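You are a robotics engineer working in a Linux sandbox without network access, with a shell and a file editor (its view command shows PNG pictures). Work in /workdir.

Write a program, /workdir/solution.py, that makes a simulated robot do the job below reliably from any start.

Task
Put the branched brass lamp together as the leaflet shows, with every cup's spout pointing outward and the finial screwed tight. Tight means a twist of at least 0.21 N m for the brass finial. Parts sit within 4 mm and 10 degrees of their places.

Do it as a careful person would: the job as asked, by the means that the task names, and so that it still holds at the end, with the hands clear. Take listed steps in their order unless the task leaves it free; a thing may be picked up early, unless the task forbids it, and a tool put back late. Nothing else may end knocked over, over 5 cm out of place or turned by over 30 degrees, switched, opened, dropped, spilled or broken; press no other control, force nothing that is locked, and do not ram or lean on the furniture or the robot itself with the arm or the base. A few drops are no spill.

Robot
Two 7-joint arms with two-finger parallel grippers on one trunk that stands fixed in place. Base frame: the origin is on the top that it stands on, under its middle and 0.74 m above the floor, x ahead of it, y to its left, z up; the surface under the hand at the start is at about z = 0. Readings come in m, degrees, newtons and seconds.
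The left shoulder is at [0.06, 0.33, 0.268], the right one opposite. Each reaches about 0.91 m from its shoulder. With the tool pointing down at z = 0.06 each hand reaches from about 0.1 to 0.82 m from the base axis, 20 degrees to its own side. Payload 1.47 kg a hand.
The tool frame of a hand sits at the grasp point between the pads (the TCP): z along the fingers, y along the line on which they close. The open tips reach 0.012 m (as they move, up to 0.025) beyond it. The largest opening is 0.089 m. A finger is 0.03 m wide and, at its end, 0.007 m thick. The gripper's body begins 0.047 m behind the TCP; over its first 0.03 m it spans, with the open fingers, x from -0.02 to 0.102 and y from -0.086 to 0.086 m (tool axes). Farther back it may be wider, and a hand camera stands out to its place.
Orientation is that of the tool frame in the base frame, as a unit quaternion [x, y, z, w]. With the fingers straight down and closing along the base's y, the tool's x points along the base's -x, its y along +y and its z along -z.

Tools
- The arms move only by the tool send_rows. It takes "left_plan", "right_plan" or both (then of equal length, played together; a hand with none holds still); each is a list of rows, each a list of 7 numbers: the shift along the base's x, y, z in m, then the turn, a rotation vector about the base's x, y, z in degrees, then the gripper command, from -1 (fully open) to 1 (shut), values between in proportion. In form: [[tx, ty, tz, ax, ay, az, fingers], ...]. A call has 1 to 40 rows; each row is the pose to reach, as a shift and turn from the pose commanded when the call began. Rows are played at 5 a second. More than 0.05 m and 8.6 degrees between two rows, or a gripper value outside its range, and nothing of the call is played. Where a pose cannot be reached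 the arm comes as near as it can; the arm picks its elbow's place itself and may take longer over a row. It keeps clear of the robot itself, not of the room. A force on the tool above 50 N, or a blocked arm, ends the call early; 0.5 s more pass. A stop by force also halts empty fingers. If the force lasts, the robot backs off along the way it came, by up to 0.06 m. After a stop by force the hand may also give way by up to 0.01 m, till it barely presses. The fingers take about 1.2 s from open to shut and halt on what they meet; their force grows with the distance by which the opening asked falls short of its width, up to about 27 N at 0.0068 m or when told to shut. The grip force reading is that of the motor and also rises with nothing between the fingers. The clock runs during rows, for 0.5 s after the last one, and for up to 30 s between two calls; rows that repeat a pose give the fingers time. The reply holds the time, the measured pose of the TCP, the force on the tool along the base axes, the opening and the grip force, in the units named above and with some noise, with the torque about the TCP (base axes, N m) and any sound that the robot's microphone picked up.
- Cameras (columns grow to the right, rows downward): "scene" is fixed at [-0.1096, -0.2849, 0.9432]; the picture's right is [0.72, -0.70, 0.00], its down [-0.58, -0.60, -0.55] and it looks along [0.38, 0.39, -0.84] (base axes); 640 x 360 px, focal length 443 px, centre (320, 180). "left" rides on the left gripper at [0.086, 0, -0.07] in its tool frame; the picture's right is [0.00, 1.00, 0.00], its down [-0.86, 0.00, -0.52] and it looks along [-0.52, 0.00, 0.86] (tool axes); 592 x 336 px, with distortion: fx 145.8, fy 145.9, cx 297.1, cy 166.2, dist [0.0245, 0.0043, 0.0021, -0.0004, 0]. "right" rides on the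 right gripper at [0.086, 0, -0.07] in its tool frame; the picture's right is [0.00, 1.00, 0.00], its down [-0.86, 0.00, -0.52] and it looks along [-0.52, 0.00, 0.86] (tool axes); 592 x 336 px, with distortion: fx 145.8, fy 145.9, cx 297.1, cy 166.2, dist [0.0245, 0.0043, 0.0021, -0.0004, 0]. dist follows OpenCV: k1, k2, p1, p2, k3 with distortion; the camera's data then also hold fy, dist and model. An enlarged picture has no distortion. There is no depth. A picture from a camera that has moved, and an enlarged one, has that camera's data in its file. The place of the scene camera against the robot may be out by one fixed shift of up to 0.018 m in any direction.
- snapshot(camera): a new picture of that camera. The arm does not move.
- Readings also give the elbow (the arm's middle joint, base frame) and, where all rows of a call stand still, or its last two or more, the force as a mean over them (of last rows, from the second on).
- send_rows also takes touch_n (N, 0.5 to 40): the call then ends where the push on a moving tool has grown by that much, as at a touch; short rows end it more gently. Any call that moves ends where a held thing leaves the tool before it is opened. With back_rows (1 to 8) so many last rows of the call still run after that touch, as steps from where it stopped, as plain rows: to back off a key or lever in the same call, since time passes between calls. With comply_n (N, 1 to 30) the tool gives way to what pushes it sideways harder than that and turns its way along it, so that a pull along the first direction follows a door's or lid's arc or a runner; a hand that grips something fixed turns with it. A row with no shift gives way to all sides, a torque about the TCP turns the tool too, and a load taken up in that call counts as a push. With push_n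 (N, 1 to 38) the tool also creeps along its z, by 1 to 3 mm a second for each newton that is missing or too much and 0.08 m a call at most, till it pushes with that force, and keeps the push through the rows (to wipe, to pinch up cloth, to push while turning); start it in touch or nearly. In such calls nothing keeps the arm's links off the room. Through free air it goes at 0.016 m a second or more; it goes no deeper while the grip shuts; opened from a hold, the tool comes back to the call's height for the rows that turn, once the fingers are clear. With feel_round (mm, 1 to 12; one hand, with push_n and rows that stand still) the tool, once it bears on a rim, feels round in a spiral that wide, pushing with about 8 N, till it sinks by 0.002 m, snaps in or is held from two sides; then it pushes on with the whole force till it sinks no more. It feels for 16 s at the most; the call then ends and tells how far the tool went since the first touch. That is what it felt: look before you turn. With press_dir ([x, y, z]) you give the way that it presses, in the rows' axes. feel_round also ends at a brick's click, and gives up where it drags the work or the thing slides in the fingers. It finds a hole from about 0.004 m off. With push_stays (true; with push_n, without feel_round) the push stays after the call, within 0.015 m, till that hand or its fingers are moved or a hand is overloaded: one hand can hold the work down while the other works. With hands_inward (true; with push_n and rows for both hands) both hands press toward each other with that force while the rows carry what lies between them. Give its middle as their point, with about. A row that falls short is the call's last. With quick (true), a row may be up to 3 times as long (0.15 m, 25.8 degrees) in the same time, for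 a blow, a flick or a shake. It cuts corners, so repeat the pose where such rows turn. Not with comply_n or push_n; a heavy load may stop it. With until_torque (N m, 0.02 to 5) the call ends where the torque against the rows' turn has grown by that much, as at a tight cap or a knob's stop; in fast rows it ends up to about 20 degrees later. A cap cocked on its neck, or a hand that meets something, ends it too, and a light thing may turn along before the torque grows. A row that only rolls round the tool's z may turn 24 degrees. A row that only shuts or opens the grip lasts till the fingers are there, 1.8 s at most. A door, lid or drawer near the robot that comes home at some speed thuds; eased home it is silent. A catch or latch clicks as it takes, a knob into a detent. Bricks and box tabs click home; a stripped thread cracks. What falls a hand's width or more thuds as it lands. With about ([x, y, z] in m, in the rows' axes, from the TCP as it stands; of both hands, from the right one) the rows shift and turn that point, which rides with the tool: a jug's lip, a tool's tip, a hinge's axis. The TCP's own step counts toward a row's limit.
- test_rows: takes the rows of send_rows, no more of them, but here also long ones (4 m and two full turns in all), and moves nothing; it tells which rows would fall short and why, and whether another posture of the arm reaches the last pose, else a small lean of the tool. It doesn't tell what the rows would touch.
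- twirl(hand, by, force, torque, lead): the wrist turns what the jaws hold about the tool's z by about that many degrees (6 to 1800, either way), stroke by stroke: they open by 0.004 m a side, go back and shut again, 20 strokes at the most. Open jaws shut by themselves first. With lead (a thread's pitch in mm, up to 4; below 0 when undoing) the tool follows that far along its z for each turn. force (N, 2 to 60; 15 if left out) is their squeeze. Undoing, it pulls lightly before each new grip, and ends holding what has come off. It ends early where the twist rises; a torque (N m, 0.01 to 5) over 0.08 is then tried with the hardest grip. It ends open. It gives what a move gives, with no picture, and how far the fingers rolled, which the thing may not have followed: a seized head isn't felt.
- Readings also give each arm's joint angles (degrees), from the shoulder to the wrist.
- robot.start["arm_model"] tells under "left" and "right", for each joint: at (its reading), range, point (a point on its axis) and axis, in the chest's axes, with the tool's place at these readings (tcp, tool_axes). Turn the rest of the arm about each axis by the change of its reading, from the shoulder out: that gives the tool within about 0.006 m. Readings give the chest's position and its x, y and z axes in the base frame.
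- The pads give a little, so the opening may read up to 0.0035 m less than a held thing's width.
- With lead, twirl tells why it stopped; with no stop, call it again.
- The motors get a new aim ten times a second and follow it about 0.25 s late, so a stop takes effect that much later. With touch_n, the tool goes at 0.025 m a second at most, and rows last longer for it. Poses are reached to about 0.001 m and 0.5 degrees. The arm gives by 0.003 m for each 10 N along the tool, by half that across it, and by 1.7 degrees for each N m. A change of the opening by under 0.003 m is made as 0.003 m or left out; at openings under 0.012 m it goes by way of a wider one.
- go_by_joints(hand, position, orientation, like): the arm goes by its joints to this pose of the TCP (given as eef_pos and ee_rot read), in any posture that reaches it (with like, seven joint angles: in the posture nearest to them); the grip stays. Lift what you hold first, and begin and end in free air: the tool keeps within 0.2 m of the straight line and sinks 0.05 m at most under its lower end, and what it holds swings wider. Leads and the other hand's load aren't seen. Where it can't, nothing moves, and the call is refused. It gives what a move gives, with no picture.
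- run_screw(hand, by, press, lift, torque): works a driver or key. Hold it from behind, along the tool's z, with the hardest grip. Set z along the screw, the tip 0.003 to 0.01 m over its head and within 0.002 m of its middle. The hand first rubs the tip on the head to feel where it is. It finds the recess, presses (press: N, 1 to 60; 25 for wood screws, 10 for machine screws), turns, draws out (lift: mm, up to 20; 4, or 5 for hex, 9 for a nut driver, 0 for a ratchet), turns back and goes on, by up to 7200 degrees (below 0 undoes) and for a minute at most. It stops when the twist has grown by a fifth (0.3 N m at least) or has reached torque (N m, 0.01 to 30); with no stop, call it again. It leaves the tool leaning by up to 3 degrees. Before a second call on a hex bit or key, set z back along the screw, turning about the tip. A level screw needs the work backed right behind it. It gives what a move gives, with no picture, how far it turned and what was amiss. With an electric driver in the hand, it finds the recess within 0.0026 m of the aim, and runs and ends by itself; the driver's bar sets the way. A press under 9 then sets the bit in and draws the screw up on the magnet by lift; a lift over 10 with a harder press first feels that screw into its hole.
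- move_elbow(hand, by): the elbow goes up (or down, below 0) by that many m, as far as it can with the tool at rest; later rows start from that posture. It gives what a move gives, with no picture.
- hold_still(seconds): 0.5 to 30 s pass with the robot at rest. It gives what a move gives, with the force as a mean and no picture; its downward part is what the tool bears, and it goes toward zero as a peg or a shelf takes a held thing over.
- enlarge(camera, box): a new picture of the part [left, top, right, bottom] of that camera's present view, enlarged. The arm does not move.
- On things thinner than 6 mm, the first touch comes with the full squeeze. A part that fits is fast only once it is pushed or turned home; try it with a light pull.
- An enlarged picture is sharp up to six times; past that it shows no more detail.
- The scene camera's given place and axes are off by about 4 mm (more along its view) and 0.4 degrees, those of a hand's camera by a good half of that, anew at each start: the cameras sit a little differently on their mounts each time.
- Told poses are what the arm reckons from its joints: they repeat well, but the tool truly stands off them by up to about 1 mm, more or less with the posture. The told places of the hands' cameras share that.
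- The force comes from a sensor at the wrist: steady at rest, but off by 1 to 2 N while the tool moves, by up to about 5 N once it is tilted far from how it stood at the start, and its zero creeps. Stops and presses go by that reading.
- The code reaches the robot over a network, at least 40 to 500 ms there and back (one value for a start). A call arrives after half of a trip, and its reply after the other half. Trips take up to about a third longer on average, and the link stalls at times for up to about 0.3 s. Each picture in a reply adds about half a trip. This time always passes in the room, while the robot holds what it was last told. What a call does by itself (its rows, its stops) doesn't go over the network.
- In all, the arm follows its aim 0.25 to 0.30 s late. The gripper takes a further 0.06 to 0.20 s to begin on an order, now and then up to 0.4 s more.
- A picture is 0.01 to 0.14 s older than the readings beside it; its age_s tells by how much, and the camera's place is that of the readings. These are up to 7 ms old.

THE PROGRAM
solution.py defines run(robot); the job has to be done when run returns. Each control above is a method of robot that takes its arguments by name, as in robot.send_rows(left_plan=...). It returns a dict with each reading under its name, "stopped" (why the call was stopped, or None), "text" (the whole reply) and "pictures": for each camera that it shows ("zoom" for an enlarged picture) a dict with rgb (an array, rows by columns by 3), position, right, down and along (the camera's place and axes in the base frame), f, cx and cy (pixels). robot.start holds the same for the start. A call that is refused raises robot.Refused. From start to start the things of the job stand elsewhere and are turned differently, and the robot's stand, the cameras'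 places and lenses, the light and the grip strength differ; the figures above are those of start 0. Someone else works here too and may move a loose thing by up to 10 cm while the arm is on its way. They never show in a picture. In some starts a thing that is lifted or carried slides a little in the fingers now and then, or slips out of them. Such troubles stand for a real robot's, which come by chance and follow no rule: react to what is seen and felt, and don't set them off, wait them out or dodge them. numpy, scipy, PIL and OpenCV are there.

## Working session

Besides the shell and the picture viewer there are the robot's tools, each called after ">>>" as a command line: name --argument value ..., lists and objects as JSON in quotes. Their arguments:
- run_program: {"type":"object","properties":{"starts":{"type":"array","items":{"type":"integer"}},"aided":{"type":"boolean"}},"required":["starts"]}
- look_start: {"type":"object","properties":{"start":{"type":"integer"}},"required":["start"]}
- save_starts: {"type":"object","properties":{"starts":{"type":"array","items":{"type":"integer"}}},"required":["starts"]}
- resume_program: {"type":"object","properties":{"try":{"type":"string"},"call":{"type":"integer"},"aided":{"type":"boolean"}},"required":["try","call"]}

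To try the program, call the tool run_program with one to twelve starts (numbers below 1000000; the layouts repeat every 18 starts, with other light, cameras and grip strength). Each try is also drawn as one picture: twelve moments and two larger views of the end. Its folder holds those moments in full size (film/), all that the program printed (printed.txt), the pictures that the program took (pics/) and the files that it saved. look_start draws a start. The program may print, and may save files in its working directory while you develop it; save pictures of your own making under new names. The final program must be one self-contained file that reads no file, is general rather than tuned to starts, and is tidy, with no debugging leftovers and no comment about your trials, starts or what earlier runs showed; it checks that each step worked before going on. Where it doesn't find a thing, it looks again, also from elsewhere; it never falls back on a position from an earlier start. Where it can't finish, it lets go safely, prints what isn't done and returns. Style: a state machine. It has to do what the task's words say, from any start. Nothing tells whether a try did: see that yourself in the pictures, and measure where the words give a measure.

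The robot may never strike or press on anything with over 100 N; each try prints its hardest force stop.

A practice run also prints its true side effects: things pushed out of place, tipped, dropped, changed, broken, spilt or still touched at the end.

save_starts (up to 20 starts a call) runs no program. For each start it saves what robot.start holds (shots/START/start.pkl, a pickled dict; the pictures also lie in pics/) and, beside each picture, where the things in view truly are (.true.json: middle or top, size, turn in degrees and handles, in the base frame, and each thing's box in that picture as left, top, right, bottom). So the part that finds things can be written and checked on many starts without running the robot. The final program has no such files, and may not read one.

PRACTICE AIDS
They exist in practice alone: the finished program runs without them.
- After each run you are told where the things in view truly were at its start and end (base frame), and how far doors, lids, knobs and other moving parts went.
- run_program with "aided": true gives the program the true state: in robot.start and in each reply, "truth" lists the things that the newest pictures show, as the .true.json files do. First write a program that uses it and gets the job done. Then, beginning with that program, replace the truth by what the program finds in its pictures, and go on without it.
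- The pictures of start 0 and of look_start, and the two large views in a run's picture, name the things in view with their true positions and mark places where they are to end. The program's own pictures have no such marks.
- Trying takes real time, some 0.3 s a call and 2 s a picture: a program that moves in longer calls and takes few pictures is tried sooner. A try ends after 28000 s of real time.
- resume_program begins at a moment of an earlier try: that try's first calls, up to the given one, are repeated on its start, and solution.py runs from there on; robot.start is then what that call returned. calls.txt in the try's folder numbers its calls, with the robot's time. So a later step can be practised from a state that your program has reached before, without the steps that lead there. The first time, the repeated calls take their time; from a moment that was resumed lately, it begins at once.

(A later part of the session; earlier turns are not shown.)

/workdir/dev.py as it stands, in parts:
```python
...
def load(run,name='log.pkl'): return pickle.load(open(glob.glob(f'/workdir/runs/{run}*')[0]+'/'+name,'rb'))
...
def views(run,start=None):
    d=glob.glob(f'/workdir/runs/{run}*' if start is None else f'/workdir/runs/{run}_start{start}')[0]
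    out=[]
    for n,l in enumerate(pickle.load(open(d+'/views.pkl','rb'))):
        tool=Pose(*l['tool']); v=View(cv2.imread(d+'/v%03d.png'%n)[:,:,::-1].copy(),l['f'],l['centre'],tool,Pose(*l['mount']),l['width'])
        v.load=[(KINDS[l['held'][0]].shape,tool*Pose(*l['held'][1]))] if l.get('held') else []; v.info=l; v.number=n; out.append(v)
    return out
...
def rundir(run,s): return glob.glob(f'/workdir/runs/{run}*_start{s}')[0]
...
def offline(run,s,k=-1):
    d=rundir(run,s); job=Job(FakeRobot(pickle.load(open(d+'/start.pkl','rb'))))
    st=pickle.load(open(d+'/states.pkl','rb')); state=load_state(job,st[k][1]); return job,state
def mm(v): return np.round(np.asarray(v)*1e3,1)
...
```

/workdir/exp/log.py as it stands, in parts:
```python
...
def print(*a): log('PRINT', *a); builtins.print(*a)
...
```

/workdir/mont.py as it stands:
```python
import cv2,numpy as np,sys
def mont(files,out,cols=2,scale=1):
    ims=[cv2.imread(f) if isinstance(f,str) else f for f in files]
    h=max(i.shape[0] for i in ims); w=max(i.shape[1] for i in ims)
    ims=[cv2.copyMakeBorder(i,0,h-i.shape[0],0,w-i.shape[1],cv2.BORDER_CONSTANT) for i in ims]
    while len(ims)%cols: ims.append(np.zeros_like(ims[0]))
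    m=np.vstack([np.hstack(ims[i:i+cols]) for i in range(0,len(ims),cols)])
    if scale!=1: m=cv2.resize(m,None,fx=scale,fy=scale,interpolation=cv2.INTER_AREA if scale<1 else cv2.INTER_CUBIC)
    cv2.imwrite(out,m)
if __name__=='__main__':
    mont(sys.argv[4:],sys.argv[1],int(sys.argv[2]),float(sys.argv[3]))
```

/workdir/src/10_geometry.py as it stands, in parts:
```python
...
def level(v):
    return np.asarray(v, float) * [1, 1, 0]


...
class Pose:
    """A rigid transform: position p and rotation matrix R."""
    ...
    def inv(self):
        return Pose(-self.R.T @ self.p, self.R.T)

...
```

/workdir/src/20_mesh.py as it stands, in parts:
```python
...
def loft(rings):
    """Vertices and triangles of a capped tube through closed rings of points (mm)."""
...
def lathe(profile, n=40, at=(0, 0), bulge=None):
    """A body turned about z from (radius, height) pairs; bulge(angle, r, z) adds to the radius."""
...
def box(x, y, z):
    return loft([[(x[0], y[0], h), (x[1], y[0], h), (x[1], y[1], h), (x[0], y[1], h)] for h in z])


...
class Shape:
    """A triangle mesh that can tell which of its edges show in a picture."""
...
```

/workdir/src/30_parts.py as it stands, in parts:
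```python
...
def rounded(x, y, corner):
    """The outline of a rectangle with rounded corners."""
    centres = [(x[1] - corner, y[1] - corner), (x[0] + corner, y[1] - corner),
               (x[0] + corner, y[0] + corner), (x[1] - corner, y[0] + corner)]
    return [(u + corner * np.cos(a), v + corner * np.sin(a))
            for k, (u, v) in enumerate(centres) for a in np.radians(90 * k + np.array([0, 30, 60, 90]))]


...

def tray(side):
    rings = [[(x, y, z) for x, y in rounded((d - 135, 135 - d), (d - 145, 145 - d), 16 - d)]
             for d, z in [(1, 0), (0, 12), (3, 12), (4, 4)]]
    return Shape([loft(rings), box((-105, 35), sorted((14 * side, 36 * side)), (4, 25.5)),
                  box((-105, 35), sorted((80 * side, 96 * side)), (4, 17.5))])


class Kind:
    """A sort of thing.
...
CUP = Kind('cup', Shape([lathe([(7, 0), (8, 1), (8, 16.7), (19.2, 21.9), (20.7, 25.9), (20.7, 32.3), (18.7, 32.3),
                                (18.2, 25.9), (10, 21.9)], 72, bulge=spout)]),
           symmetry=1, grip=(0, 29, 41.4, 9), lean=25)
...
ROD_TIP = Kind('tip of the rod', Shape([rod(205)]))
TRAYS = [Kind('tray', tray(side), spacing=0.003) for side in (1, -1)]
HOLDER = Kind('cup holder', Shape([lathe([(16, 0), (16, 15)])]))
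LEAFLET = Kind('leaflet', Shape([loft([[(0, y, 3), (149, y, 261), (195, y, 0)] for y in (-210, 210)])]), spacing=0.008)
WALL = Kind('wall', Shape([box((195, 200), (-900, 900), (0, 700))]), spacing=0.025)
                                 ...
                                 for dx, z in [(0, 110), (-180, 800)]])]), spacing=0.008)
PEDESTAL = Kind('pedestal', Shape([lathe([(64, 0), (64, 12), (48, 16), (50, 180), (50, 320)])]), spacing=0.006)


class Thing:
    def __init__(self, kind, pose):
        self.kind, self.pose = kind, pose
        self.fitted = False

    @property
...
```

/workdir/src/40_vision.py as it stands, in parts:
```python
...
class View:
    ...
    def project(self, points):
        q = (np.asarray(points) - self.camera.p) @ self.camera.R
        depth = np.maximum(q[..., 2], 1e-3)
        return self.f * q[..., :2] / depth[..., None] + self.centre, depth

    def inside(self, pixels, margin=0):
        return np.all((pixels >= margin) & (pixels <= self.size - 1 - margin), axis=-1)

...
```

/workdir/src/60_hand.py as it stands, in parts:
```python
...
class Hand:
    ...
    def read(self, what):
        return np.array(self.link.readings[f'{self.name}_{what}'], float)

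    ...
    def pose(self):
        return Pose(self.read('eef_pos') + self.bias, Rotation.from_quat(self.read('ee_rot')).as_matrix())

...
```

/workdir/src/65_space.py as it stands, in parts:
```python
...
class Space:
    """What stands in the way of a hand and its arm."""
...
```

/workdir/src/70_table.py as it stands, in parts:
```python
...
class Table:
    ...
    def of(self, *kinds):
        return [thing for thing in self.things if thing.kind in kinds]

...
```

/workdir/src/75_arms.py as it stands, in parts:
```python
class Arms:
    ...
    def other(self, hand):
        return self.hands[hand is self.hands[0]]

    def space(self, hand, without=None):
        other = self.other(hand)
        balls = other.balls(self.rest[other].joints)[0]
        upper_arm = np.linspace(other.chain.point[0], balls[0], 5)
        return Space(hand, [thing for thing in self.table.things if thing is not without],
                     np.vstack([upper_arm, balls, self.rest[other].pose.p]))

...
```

View /workdir/runs/007_start5/film.png

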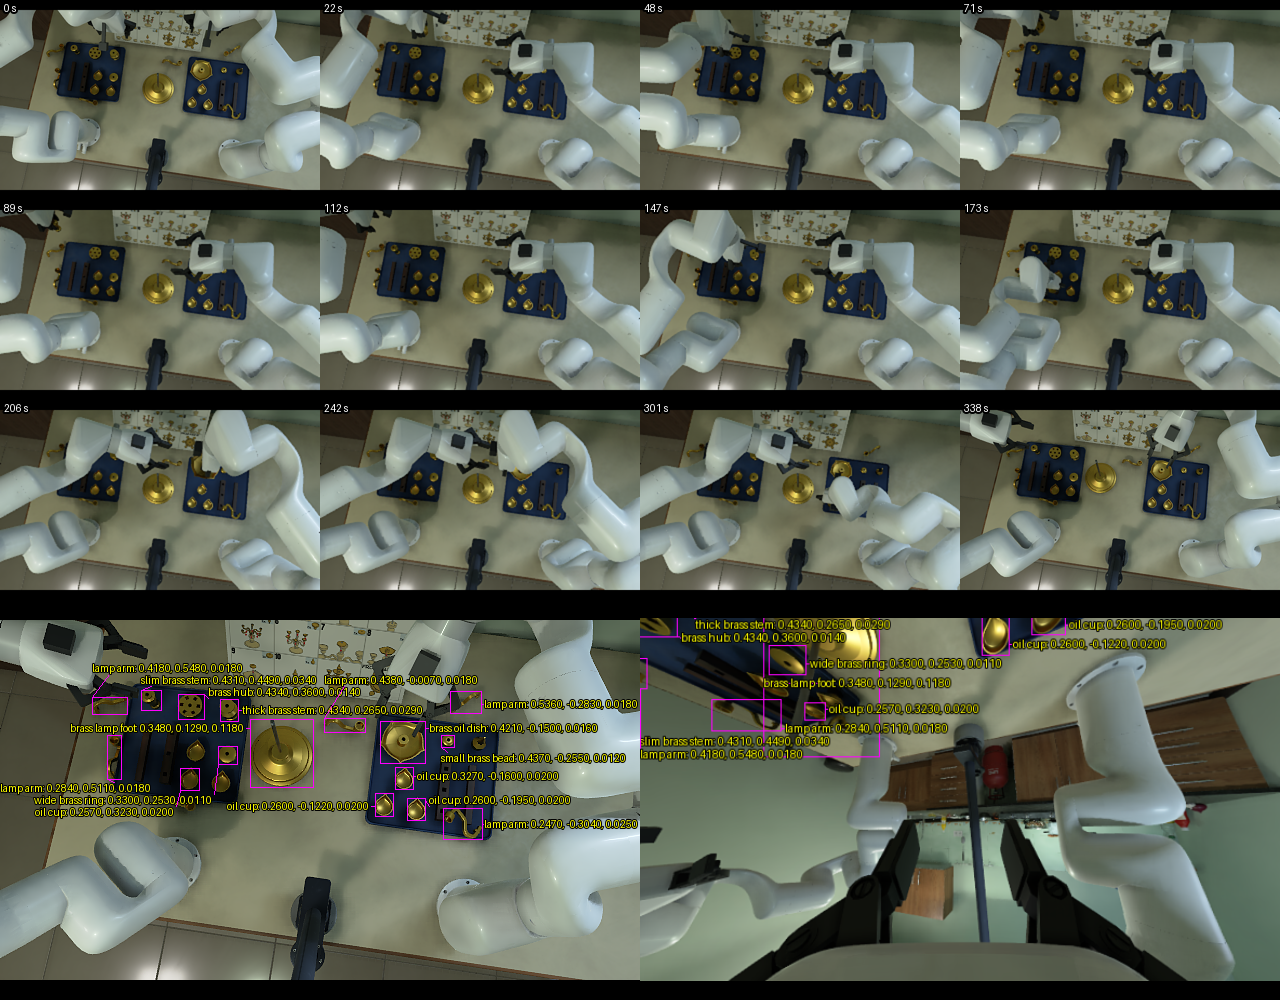

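```bash
cd /workdir && cat t17.py; cat > t20.py <<'E'
exec(open('dev.py').read())
for run,s in [('011',i) for i in range(9)]+[('013',i) for i in (9,10,13,14)]:
    try: st=pickle.load(open(rundir(run,s)+'/states.pkl','rb'))
    except Exception as e: print(run,s,e); continue
    k=[i for i,(c,d) in enumerate(st) if d['state']=='choose']
    job,_=offline(run,s,k[0])
    T=job.table
    for tr in T.of(*TRAYS):
        c=[tr.pose.inv()(h.pose.p) for h in T.of(CUP) if np.linalg.norm(h.pose.p-tr.pose.p)<.2]
        print(s,TRAYS.index(tr.kind),mm(tr.pose.p),round(tr.pose.yaw),sorted(mm(x).tolist() for x in c))
E
python3 t20.py
```

```text
from dev import *
run=sys.argv[1]; verbose=len(sys.argv)>3
def desc(s): return 'p%.1f lean %3.0f az %4.0f q %s'%(s.price,np.degrees(np.arcsin(-s.pose.R[2,0])),s.pose.yaw,np.round(s.joints).astype(int))
for s in eval(sys.argv[2]):
    job,_=offline(run,s); T=job.table; print('start',s); n=0; t00=time.time(); worst=0; downs=0
    while job.to_do and n<40:
        n+=1; t0=time.time()
        if not T.loose(job.to_do[0]): break
        try: job.choose()
        except Trouble as e: print('  TROUBLE',e,[(mm(t.middle),round(t.pose.tilt),round(t.pose.yaw)) for t in T.loose(job.to_do[0])]); T.things.remove(T.loose(job.to_do[0])[0]); break
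        h,t,st=job.hand,job.thing,job.stance; k=t.kind; g=st.pose.inv()*t.pose; T.things.remove(t); t1=time.time()
        pl=plan_placing(job.arms.space(h),k,g,T.places(k),k.lean+6,least=.0004); where='lamp'; was=(mm(t.middle).astype(int),round(t.pose.tilt))
        if not pl:
            for i,(places,lean) in enumerate(list(job.aims(t))[1:]):
                pl=plan_placing(job.arms.space(h),k,g,places,180,least=.0004); where='down%d'%i
                if pl: break
            downs+=1
        if not pl: print('NO PLACE'); break
        t.pose=pl.pose*g; T.things.append(t)
        if where=='lamp': T.lamp.append(t)
        if verbose or st.price>6: print('  %-10s %-5s %4.1fs'%(k.name,h.name,t1-t0),*was,desc(st),mm(g(k.grip)),'->',where,mm(t.middle).astype(int) if where!='lamp' else '',desc(pl))
    print('  done',len(T.lamp),'downs',downs,'%.0fs'%(time.time()-t00))
0 0 [346.8 421.2  -0. ] 0 [[-93.7, -108.0, 5.0], [-93.1, -35.1, 4.6], [-26.3, -40.0, 4.7]]
0 1 [ 348.5 -181.8   -0. ] 0 [[-96.0, 111.2, 3.5], [-94.7, 34.9, 3.8], [-27.8, 69.9, 4.2]]
1 0 [348.5 219.1  -0. ] 0 [[-93.9, -34.8, 4.7], [-93.8, -108.0, 4.2], [-26.7, -40.0, 4.7]]
1 1 [ 330.9 -377.9   -0. ] 4 [[-95.4, 107.8, 4.5], [-94.8, 35.0, 4.4], [-28.5, 70.2, 5.4]]
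2 0 [349.1 370.3  -0. ] 0 [[-94.5, -107.6, 3.9], [-94.2, -34.9, 3.5], [-27.2, -39.9, 3.9]]
2 1 [ 350.5 -230.2   -0. ] 0 [[-94.3, 107.7, 3.5], [-94.1, 34.9, 4.3], [-27.3, 69.9, 4.3]]
3 0 [350.7 253.5  -0. ] 2 [[-93.7, -107.8, 3.2], [-93.7, -35.0, 3.9], [-26.4, -40.1, 3.0]]
3 1 [ 318.  -317.6   -0. ] 7 [[-94.3, 107.8, 3.8], [-94.2, 34.8, 3.8], [-27.4, 70.1, 4.4]]
4 0 [294.  309.8  -0. ] -7 [[-94.2, -34.7, 0.8], [-93.9, -107.1, 1.9], [-27.4, -39.6, 1.8]]
4 1 [ 282.1 -249.9   -0. ] -3 [[-94.4, 35.2, 2.6], [-93.8, 107.9, 3.2], [-27.3, 70.5, 3.1]]
5 0 [343.8 359.8  -0. ] 2 [[-95.0, -107.9, 4.2], [-95.0, -35.3, 3.4], [-28.3, -40.1, 4.4]]
5 1 [ 349.7 -229.2   -0. ] 0 [[-95.1, 108.2, 3.2], [-94.8, 34.9, 3.8], [-28.0, 69.8, 4.3]]
6 0 [300.5 318.9  -0. ] 0 [[-95.1, -35.2, 1.2], [-94.2, -108.0, 2.4], [-27.5, -40.2, 3.0]]
6 1 [ 302.1 -276.9   -0. ] 2 [[-93.5, 35.0, 4.8], [-93.4, 107.9, 4.8], [-26.7, 70.2, 5.6]]
7 0 [349.5 370.1  -0. ] 0 [[-94.3, -35.0, 3.3], [-94.2, -108.1, 3.8], [-27.2, -39.9, 4.0]]
7 1 [ 335.6 -205.2   -0. ] 9 [[-93.9, 34.6, 5.4], [-90.2, 108.3, 4.9], [-27.6, 69.5, 5.3]]
8 0 [346.9 369.8  -0. ] 0 [[-94.3, -107.9, 3.7], [-94.3, -34.9, 3.2], [-27.3, -39.9, 3.5]]
8 1 [ 357.1 -226.3   -0. ] 3 [[-94.2, 35.0, 4.8], [-94.2, 107.7, 4.5], [-27.4, 69.9, 4.8]]
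9 0 [355.1 344.7  -0. ] -3 [[-95.0, -34.8, 5.2], [-94.6, -108.0, 4.3], [-27.7, -40.2, 4.9]]
9 1 [ 352.1 -221.1   -0. ] 0 [[-94.4, 35.0, 5.2], [-94.3, 107.6, 5.0], [-27.5, 69.8, 5.3]]
10 0 [294.8 408.3  -0. ] 3 [[-93.2, -107.3, 5.6], [-92.6, -35.1, 4.0], [-25.9, -39.9, 4.4]]
10 1 [ 290.7 -145.3   -0. ] 4 [[-99.2, 108.1, 2.7], [-94.0, 34.6, 4.4], [-27.4, 70.1, 4.0]]
13 0 [300.7 320.8  -0. ] 0 [[-94.5, -35.0, 3.0], [-94.2, -107.6, 3.6], [-28.3, -39.9, 4.0]]
13 1 [ 298.  -280.5   -0. ] 0 [[-94.4, 35.2, 4.1], [-94.4, 107.9, 4.1], [-27.9, 70.2, 4.2]]
14 0 [298.2 320.1  -0. ] 0 [[-95.0, -108.0, 3.4], [-94.7, -35.4, 3.4], [-27.8, -40.3, 3.5]]
14 1 [ 292.3 -265.4   -0. ] -1 [[-94.7, 35.0, 4.0], [-94.7, 107.9, 3.6], [-27.8, 70.1, 4.4]]
```

```bash
cd /workdir && python3 - <<'E'
import re
p='src/30_parts.py'; s=open(p).read()
s=s.replace('''def tray(side):
    rings = [[(x, y, z) for x, y in rounded((d - 135, 135 - d), (d - 145, 145 - d), 16 - d)]
             for d, z in [(1, 0), (0, 12), (3, 12), (4, 4)]]
    return Shape([loft(rings), box((-105, 35), sorted((14 * side, 36 * side)), (4, 25.5)),
                  box((-105, 35), sorted((80 * side, 96 * side)), (4, 17.5))])
''','''def tray(side, holders):
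    """A tray with two bars on one side and round holders for the cups."""
    rings = [[(x, y, z) for x, y in rounded((d - 135, 135 - d), (d - 145, 145 - d), 16 - d)]
             for d, z in [(1, 0), (0, 12), (3, 12), (4, 4)]]
    return Shape([loft(rings), box((-105, 35), sorted((14 * side, 36 * side)), (4, 25.5)),
                  box((-105, 35), sorted((80 * side, 96 * side)), (4, 17.5)),
                  *[lathe([(16, 4), (16, 19)], 24, at) for at in holders]])
''')
s=s.replace('''TRAYS = [Kind('tray', tray(side), spacing=0.003) for side in (1, -1)]
HOLDER = Kind('cup holder', Shape([lathe([(16, 0), (16, 15)])]))
''','''TRAYS = [Kind('tray', tray(1, [(-94.3, -108), (-94.3, -35), (-27.4, -40)])),
         Kind('tray', tray(-1, [(-94.3, 108), (-94.3, 35), (-27.4, 70)]))]
HOLDER = Kind('cup holder', Shape([lathe([(16, 0), (16, 15)])]))
''')
s=s.replace('''spacing=0.006)


class Thing''','''spacing=0.006)
SHOULDER = Kind('shoulder', Shape([loft([[(x, y, z) for x, y in rounded((-135, 135), (-75, 75), 60)]
                                         for z in (170, 430)])]), spacing=0.008)


class Thing''')
s=s.replace("        self.fitted = False\n","")
open(p,'w').write(s)
p='src/75_arms.py'; s=open(p).read()
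s=s.replace('''        return Space(hand, [thing for thing in self.table.things if thing is not without],
                     np.vstack([upper_arm, balls, self.rest[other].pose.p]))''','''        things = [thing for thing in self.table.things if thing is not without]
        return Space(hand, things + [Thing(SHOULDER, Pose(level(other.chain.point[0])))],
                     np.vstack([upper_arm, balls, self.rest[other].pose.p]))''')
open(p,'w').write(s)
E
cat > t20.py <<'E'
exec(open('dev.py').read())
V=views('011',0); ims=[]
for v in V[2:]:
    c=v.project(np.array([0.238,-0.292,0.01]))[0].astype(int)
    if v.inside(c,60):
        im=cv2.getRectSubPix(v.rgb[:,:,::-1].copy(),(300,300),tuple(map(float,c))); ims.append(cv2.resize(np.clip(im*1.5,0,255).astype(np.uint8),None,fx=1.6,fy=1.6))
cv2.imwrite('m0.png',np.hstack(ims[:4]))
E
python3 t20.py; time python3 t17.py 011 '[0]' v
```

```text
start 0
  thick stem left   2.8s [433 321  28] 0 p2.3 lean  40 az   45 q [-14  27   2 117  21  72  20] [ 0.   0.  13.7] -> lamp  p1.2 lean  40 az   -0 q [ 27  16   1 127  18  74  17]
  hub        left   3.3s [436 416  13] 0 p4.3 lean  40 az   -0 q [ -9  34  -1 105  -6  80  -6] [ 8.   0.  17.7] -> lamp  p1.7 lean  40 az   15 q [ 24   6   0 131  24  77  26]
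  slim stem  left   3.4s [436 507  32] 0 p1.5 lean  40 az    0 q [-17  37  -2  97 -11  85 -13] [-8.   0.  13.7] -> lamp  p0.5 lean  40 az    0 q [ 27   7   0 122  17  88  21]
  arm        left   0.4s [456 229  16] 9 p0.9 lean   0 az  -19 q [ 24   9  -2 141 -16  32  17] [-0.   0.  15.9] -> lamp  p0.2 lean   0 az   15 q [ 48  -6   0 138   0  49  64]
  arm        left   0.4s [437 -16  17] 7 p0.5 lean  20 az  -90 q [ 56  27  -3 113 -20  54 -25] [ 0.   0.  15.9] -> lamp  p0.2 lean  20 az  -45 q [ 55  -4   0 134   4  70   8]
  arm        right  0.2s [ 335 -281   34] 3 p0.6 lean  19 az   -7 q [ 14  -1   0 147   5  53  16] [-0.   0.  15.9] -> lamp  p0.2 lean  20 az   15 q [60 39  3 75 13 81 44]
  arm        left   2.6s [424 597  13] 90 p2.1 lean  -0 az  -10 q [-43  21   1 125   5  38 -57] [-0.   0.  19.5] -> down1 [131 -87  11] p0.5 lean   0 az -150 q [ 77  17   0 133   0  30 -73]
  arm        left   3.3s [131 -87  11] 90 p1.7 lean  10 az -150 q [ 83  19  -3 129 -14  37 -58] [-0.   0.  19.5] -> down1 [ 131 -147   11] p0.4 lean  10 az  -60 q [ 76  23   1 121   4  46  14]
  arm        left   3.1s [ 131 -147   11] 90 p1.5 lean  10 az  -60 q [ 76  23   1 121   4  46  14] [-0.   0.  19.5] -> down1 [ 131 -147   11] p0.4 lean  10 az  -60 q [ 76  23   1 121   4  46  14]
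  arm        left   2.9s [ 131 -147   11] 90 p1.5 lean  10 az  -60 q [ 76  23   1 121   4  46  14] [ 0.   0.  19.5] -> down1 [ 131 -147   11] p0.4 lean  10 az  -60 q [ 76  23   1 121   4  46  14]
  arm        left   2.8s [ 131 -147   11] 90 p1.5 lean  10 az  -60 q [ 76  23   1 121   4  46  14] [ 0.   0.  19.5] -> down1 [ 131 -147   11] p0.4 lean  10 az  -60 q [ 76  23   1 121   4  46  14]
  arm        left   2.8s [ 131 -147   11] 90 p1.5 lean  10 az  -60 q [ 76  23   1 121   4  46  14] [ 0.   0.  19.5] -> down1 [ 131 -147   11] p0.4 lean  10 az  -60 q [ 76  23   1 121   4  46  14]
  arm        left   2.9s [ 131 -147   11] 90 p1.5 lean  10 az  -60 q [ 76  23   1 121   4  46  14] [ 0.   0.  19.5] -> down1 [ 131 -147   11] p0.4 lean  10 az  -60 q [ 76  23   1 121   4  46  14]
  arm        left   3.0s [ 131 -147   11] 90 p1.5 lean  10 az  -60 q [ 76  23   1 121   4  46  14] [ 0.   0.  19.5] -> down1 [ 131 -147   11] p0.4 lean  10 az  -60 q [ 76  23   1 121   4  46  14]
  arm        left   2.9s [ 131 -147   11] 90 p1.5 lean  10 az  -60 q [ 76  23   1 121   4  46  14] [ 0.   0.  19.5] -> down1 [ 131 -147   11] p0.4 lean  10 az  -60 q [ 76  23   1 121   4  46  14]
  arm        left   3.0s [ 131 -147   11] 90 p1.5 lean  10 az  -60 q [ 76  23   1 121   4  46  14] [ 0.   0.  19.5] -> down1 [ 131 -147   11] p0.4 lean  10 az  -60 q [ 76  23   1 121   4  46  14]
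  arm        left   2.9s [ 131 -147   11] 90 p1.5 lean  10 az  -60 q [ 76  23   1 121   4  46  14] [ 0.   0.  19.5] -> down1 [ 131 -147   11] p0.4 lean  10 az  -60 q [ 76  23   1 121   4  46  14]
  arm        left   3.0s [ 131 -147   11] 90 p1.5 lean  10 az  -60 q [ 76  23   1 121   4  46  14] [ 0.   0.  19.5] -> down1 [ 131 -147   11] p0.4 lean  10 az  -60 q [ 76  23   1 121   4  46  14]
  arm        left   2.9s [ 131 -147   11] 90 p1.5 lean  10 az  -60 q [ 76  23   1 121   4  46  14] [ 0.   0.  19.5] -> down1 [ 131 -147   11] p0.4 lean  10 az  -60 q [ 76  23   1 121   4  46  14]
  arm        left   2.8s [ 131 -147   11] 90 p1.5 lean  10 az  -60 q [ 76  23   1 121   4  46  14] [ 0.   0.  19.5] -> down1 [ 131 -147   11] p0.4 lean  10 az  -60 q [ 76  23   1 121   4  46  14]
  arm        left   2.9s [ 131 -147   11] 90 p1.5 lean  10 az  -60 q [ 76  23   1 121   4  46  14] [ 0.   0.  19.5] -> down1 [ 131 -147   11] p0.4 lean  10 az  -60 q [ 76  23   1 121   4  46  14]
  arm        left   2.9s [ 131 -147   11] 90 p1.5 lean  10 az  -60 q [ 76  23   1 121   4  46  14] [ 0.   0.  19.5] -> down1 [ 131 -147   11] p0.4 lean  10 az  -60 q [ 76  23   1 121   4  46  14]
  arm        left   2.9s [ 131 -147   11] 90 p1.5 lean  10 az  -60 q [ 76  23   1 121   4  46  14] [ 0.   0.  19.5] -> down1 [ 131 -147   11] p0.4 lean  10 az  -60 q [ 76  23   1 121   4  46  14]
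  arm        left   3.0s [ 131 -147   11] 90 p1.5 lean  10 az  -60 q [ 76  23   1 121   4  46  14] [ 0.   0.  19.5] -> down1 [ 131 -147   11] p0.4 lean  10 az  -60 q [ 76  23   1 121   4  46  14]
  arm        left   3.0s [ 131 -147   11] 90 p1.5 lean  10 az  -60 q [ 76  23   1 121   4  46  14] [ 0.   0.  19.5] -> down1 [ 131 -147   11] p0.4 lean  10 az  -60 q [ 76  23   1 121   4  46  14]
  arm        left   3.0s [ 131 -147   11] 90 p1.5 lean  10 az  -60 q [ 76  23   1 121   4  46  14] [ 0.   0.  19.5] -> down1 [ 131 -147   11] p0.4 lean  10 az  -60 q [ 76  23   1 121   4  46  14]
  arm        left   3.1s [ 131 -147   11] 90 p1.5 lean  10 az  -60 q [ 76  23   1 121   4  46  14] [ 0.   0.  19.5] -> down1 [ 131 -147   11] p0.4 lean  10 az  -60 q [ 76  23   1 121   4  46  14]
  arm        left   2.9s [ 131 -147   11] 90 p1.5 lean  10 az  -60 q [ 76  23   1 121   4  46  14] [ 0.   0.  19.5] -> down1 [ 131 -147   11] p0.4 lean  10 az  -60 q [ 76  23   1 121   4  46  14]
  arm        left   3.1s [ 131 -147   11] 90 p1.5 lean  10 az  -60 q [ 76  23   1 121   4  46  14] [ 0.   0.  19.5] -> down1 [ 130 -147   11] p0.4 lean  10 az  -60 q [ 77  23   1 121   4  46  14]
  arm        left   3.0s [ 130 -147   11] 90 p1.5 lean  10 az  -60 q [ 77  23   1 121   4  46  14] [ 0.1  0.  19.2] -> down1 [ 128 -149   11] p0.4 lean  10 az  -60 q [ 77  23   1 121   4  46  15]
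  arm        left   3.5s [ 128 -149   11] 90 p1.9 lean  10 az  -60 q [ 77  22   1 122   4  45  15] [ 7.5 -0.  18.5] -> down1 [119 -95  11] p0.4 lean  10 az  -60 q [ 78  15   1 133   5  41  15]
  arm        left   4.8s [346 613   9] 90 p5.2 lean  40 az   47 q [-46  41   1  94   7  85   1] [ 8.   0.  19.5] -> down0 [131 562  19] p1.5 lean -50 az  172 q [-46  18  -2 138 -33  70 154]
  arm        left   0.2s [131 562  19] 6 p1.0 lean  20 az   -2 q [-65  -3   0 155 -22  45 -48] [ 0.  -0.  15.9] -> lamp  p0.2 lean  20 az  -45 q [ 28  -2   0 132  -6  70 -14]
  TROUBLE no way was found to take the arm [(array([ 237.8, -292.4,   13.5]), 97, 157), (array([119.8, -95.6,  11.5]), 89, 30)]
  done 8 downs 26 103s
real	1m43.837s
user	1m42.498s
sys	0m0.088s
```

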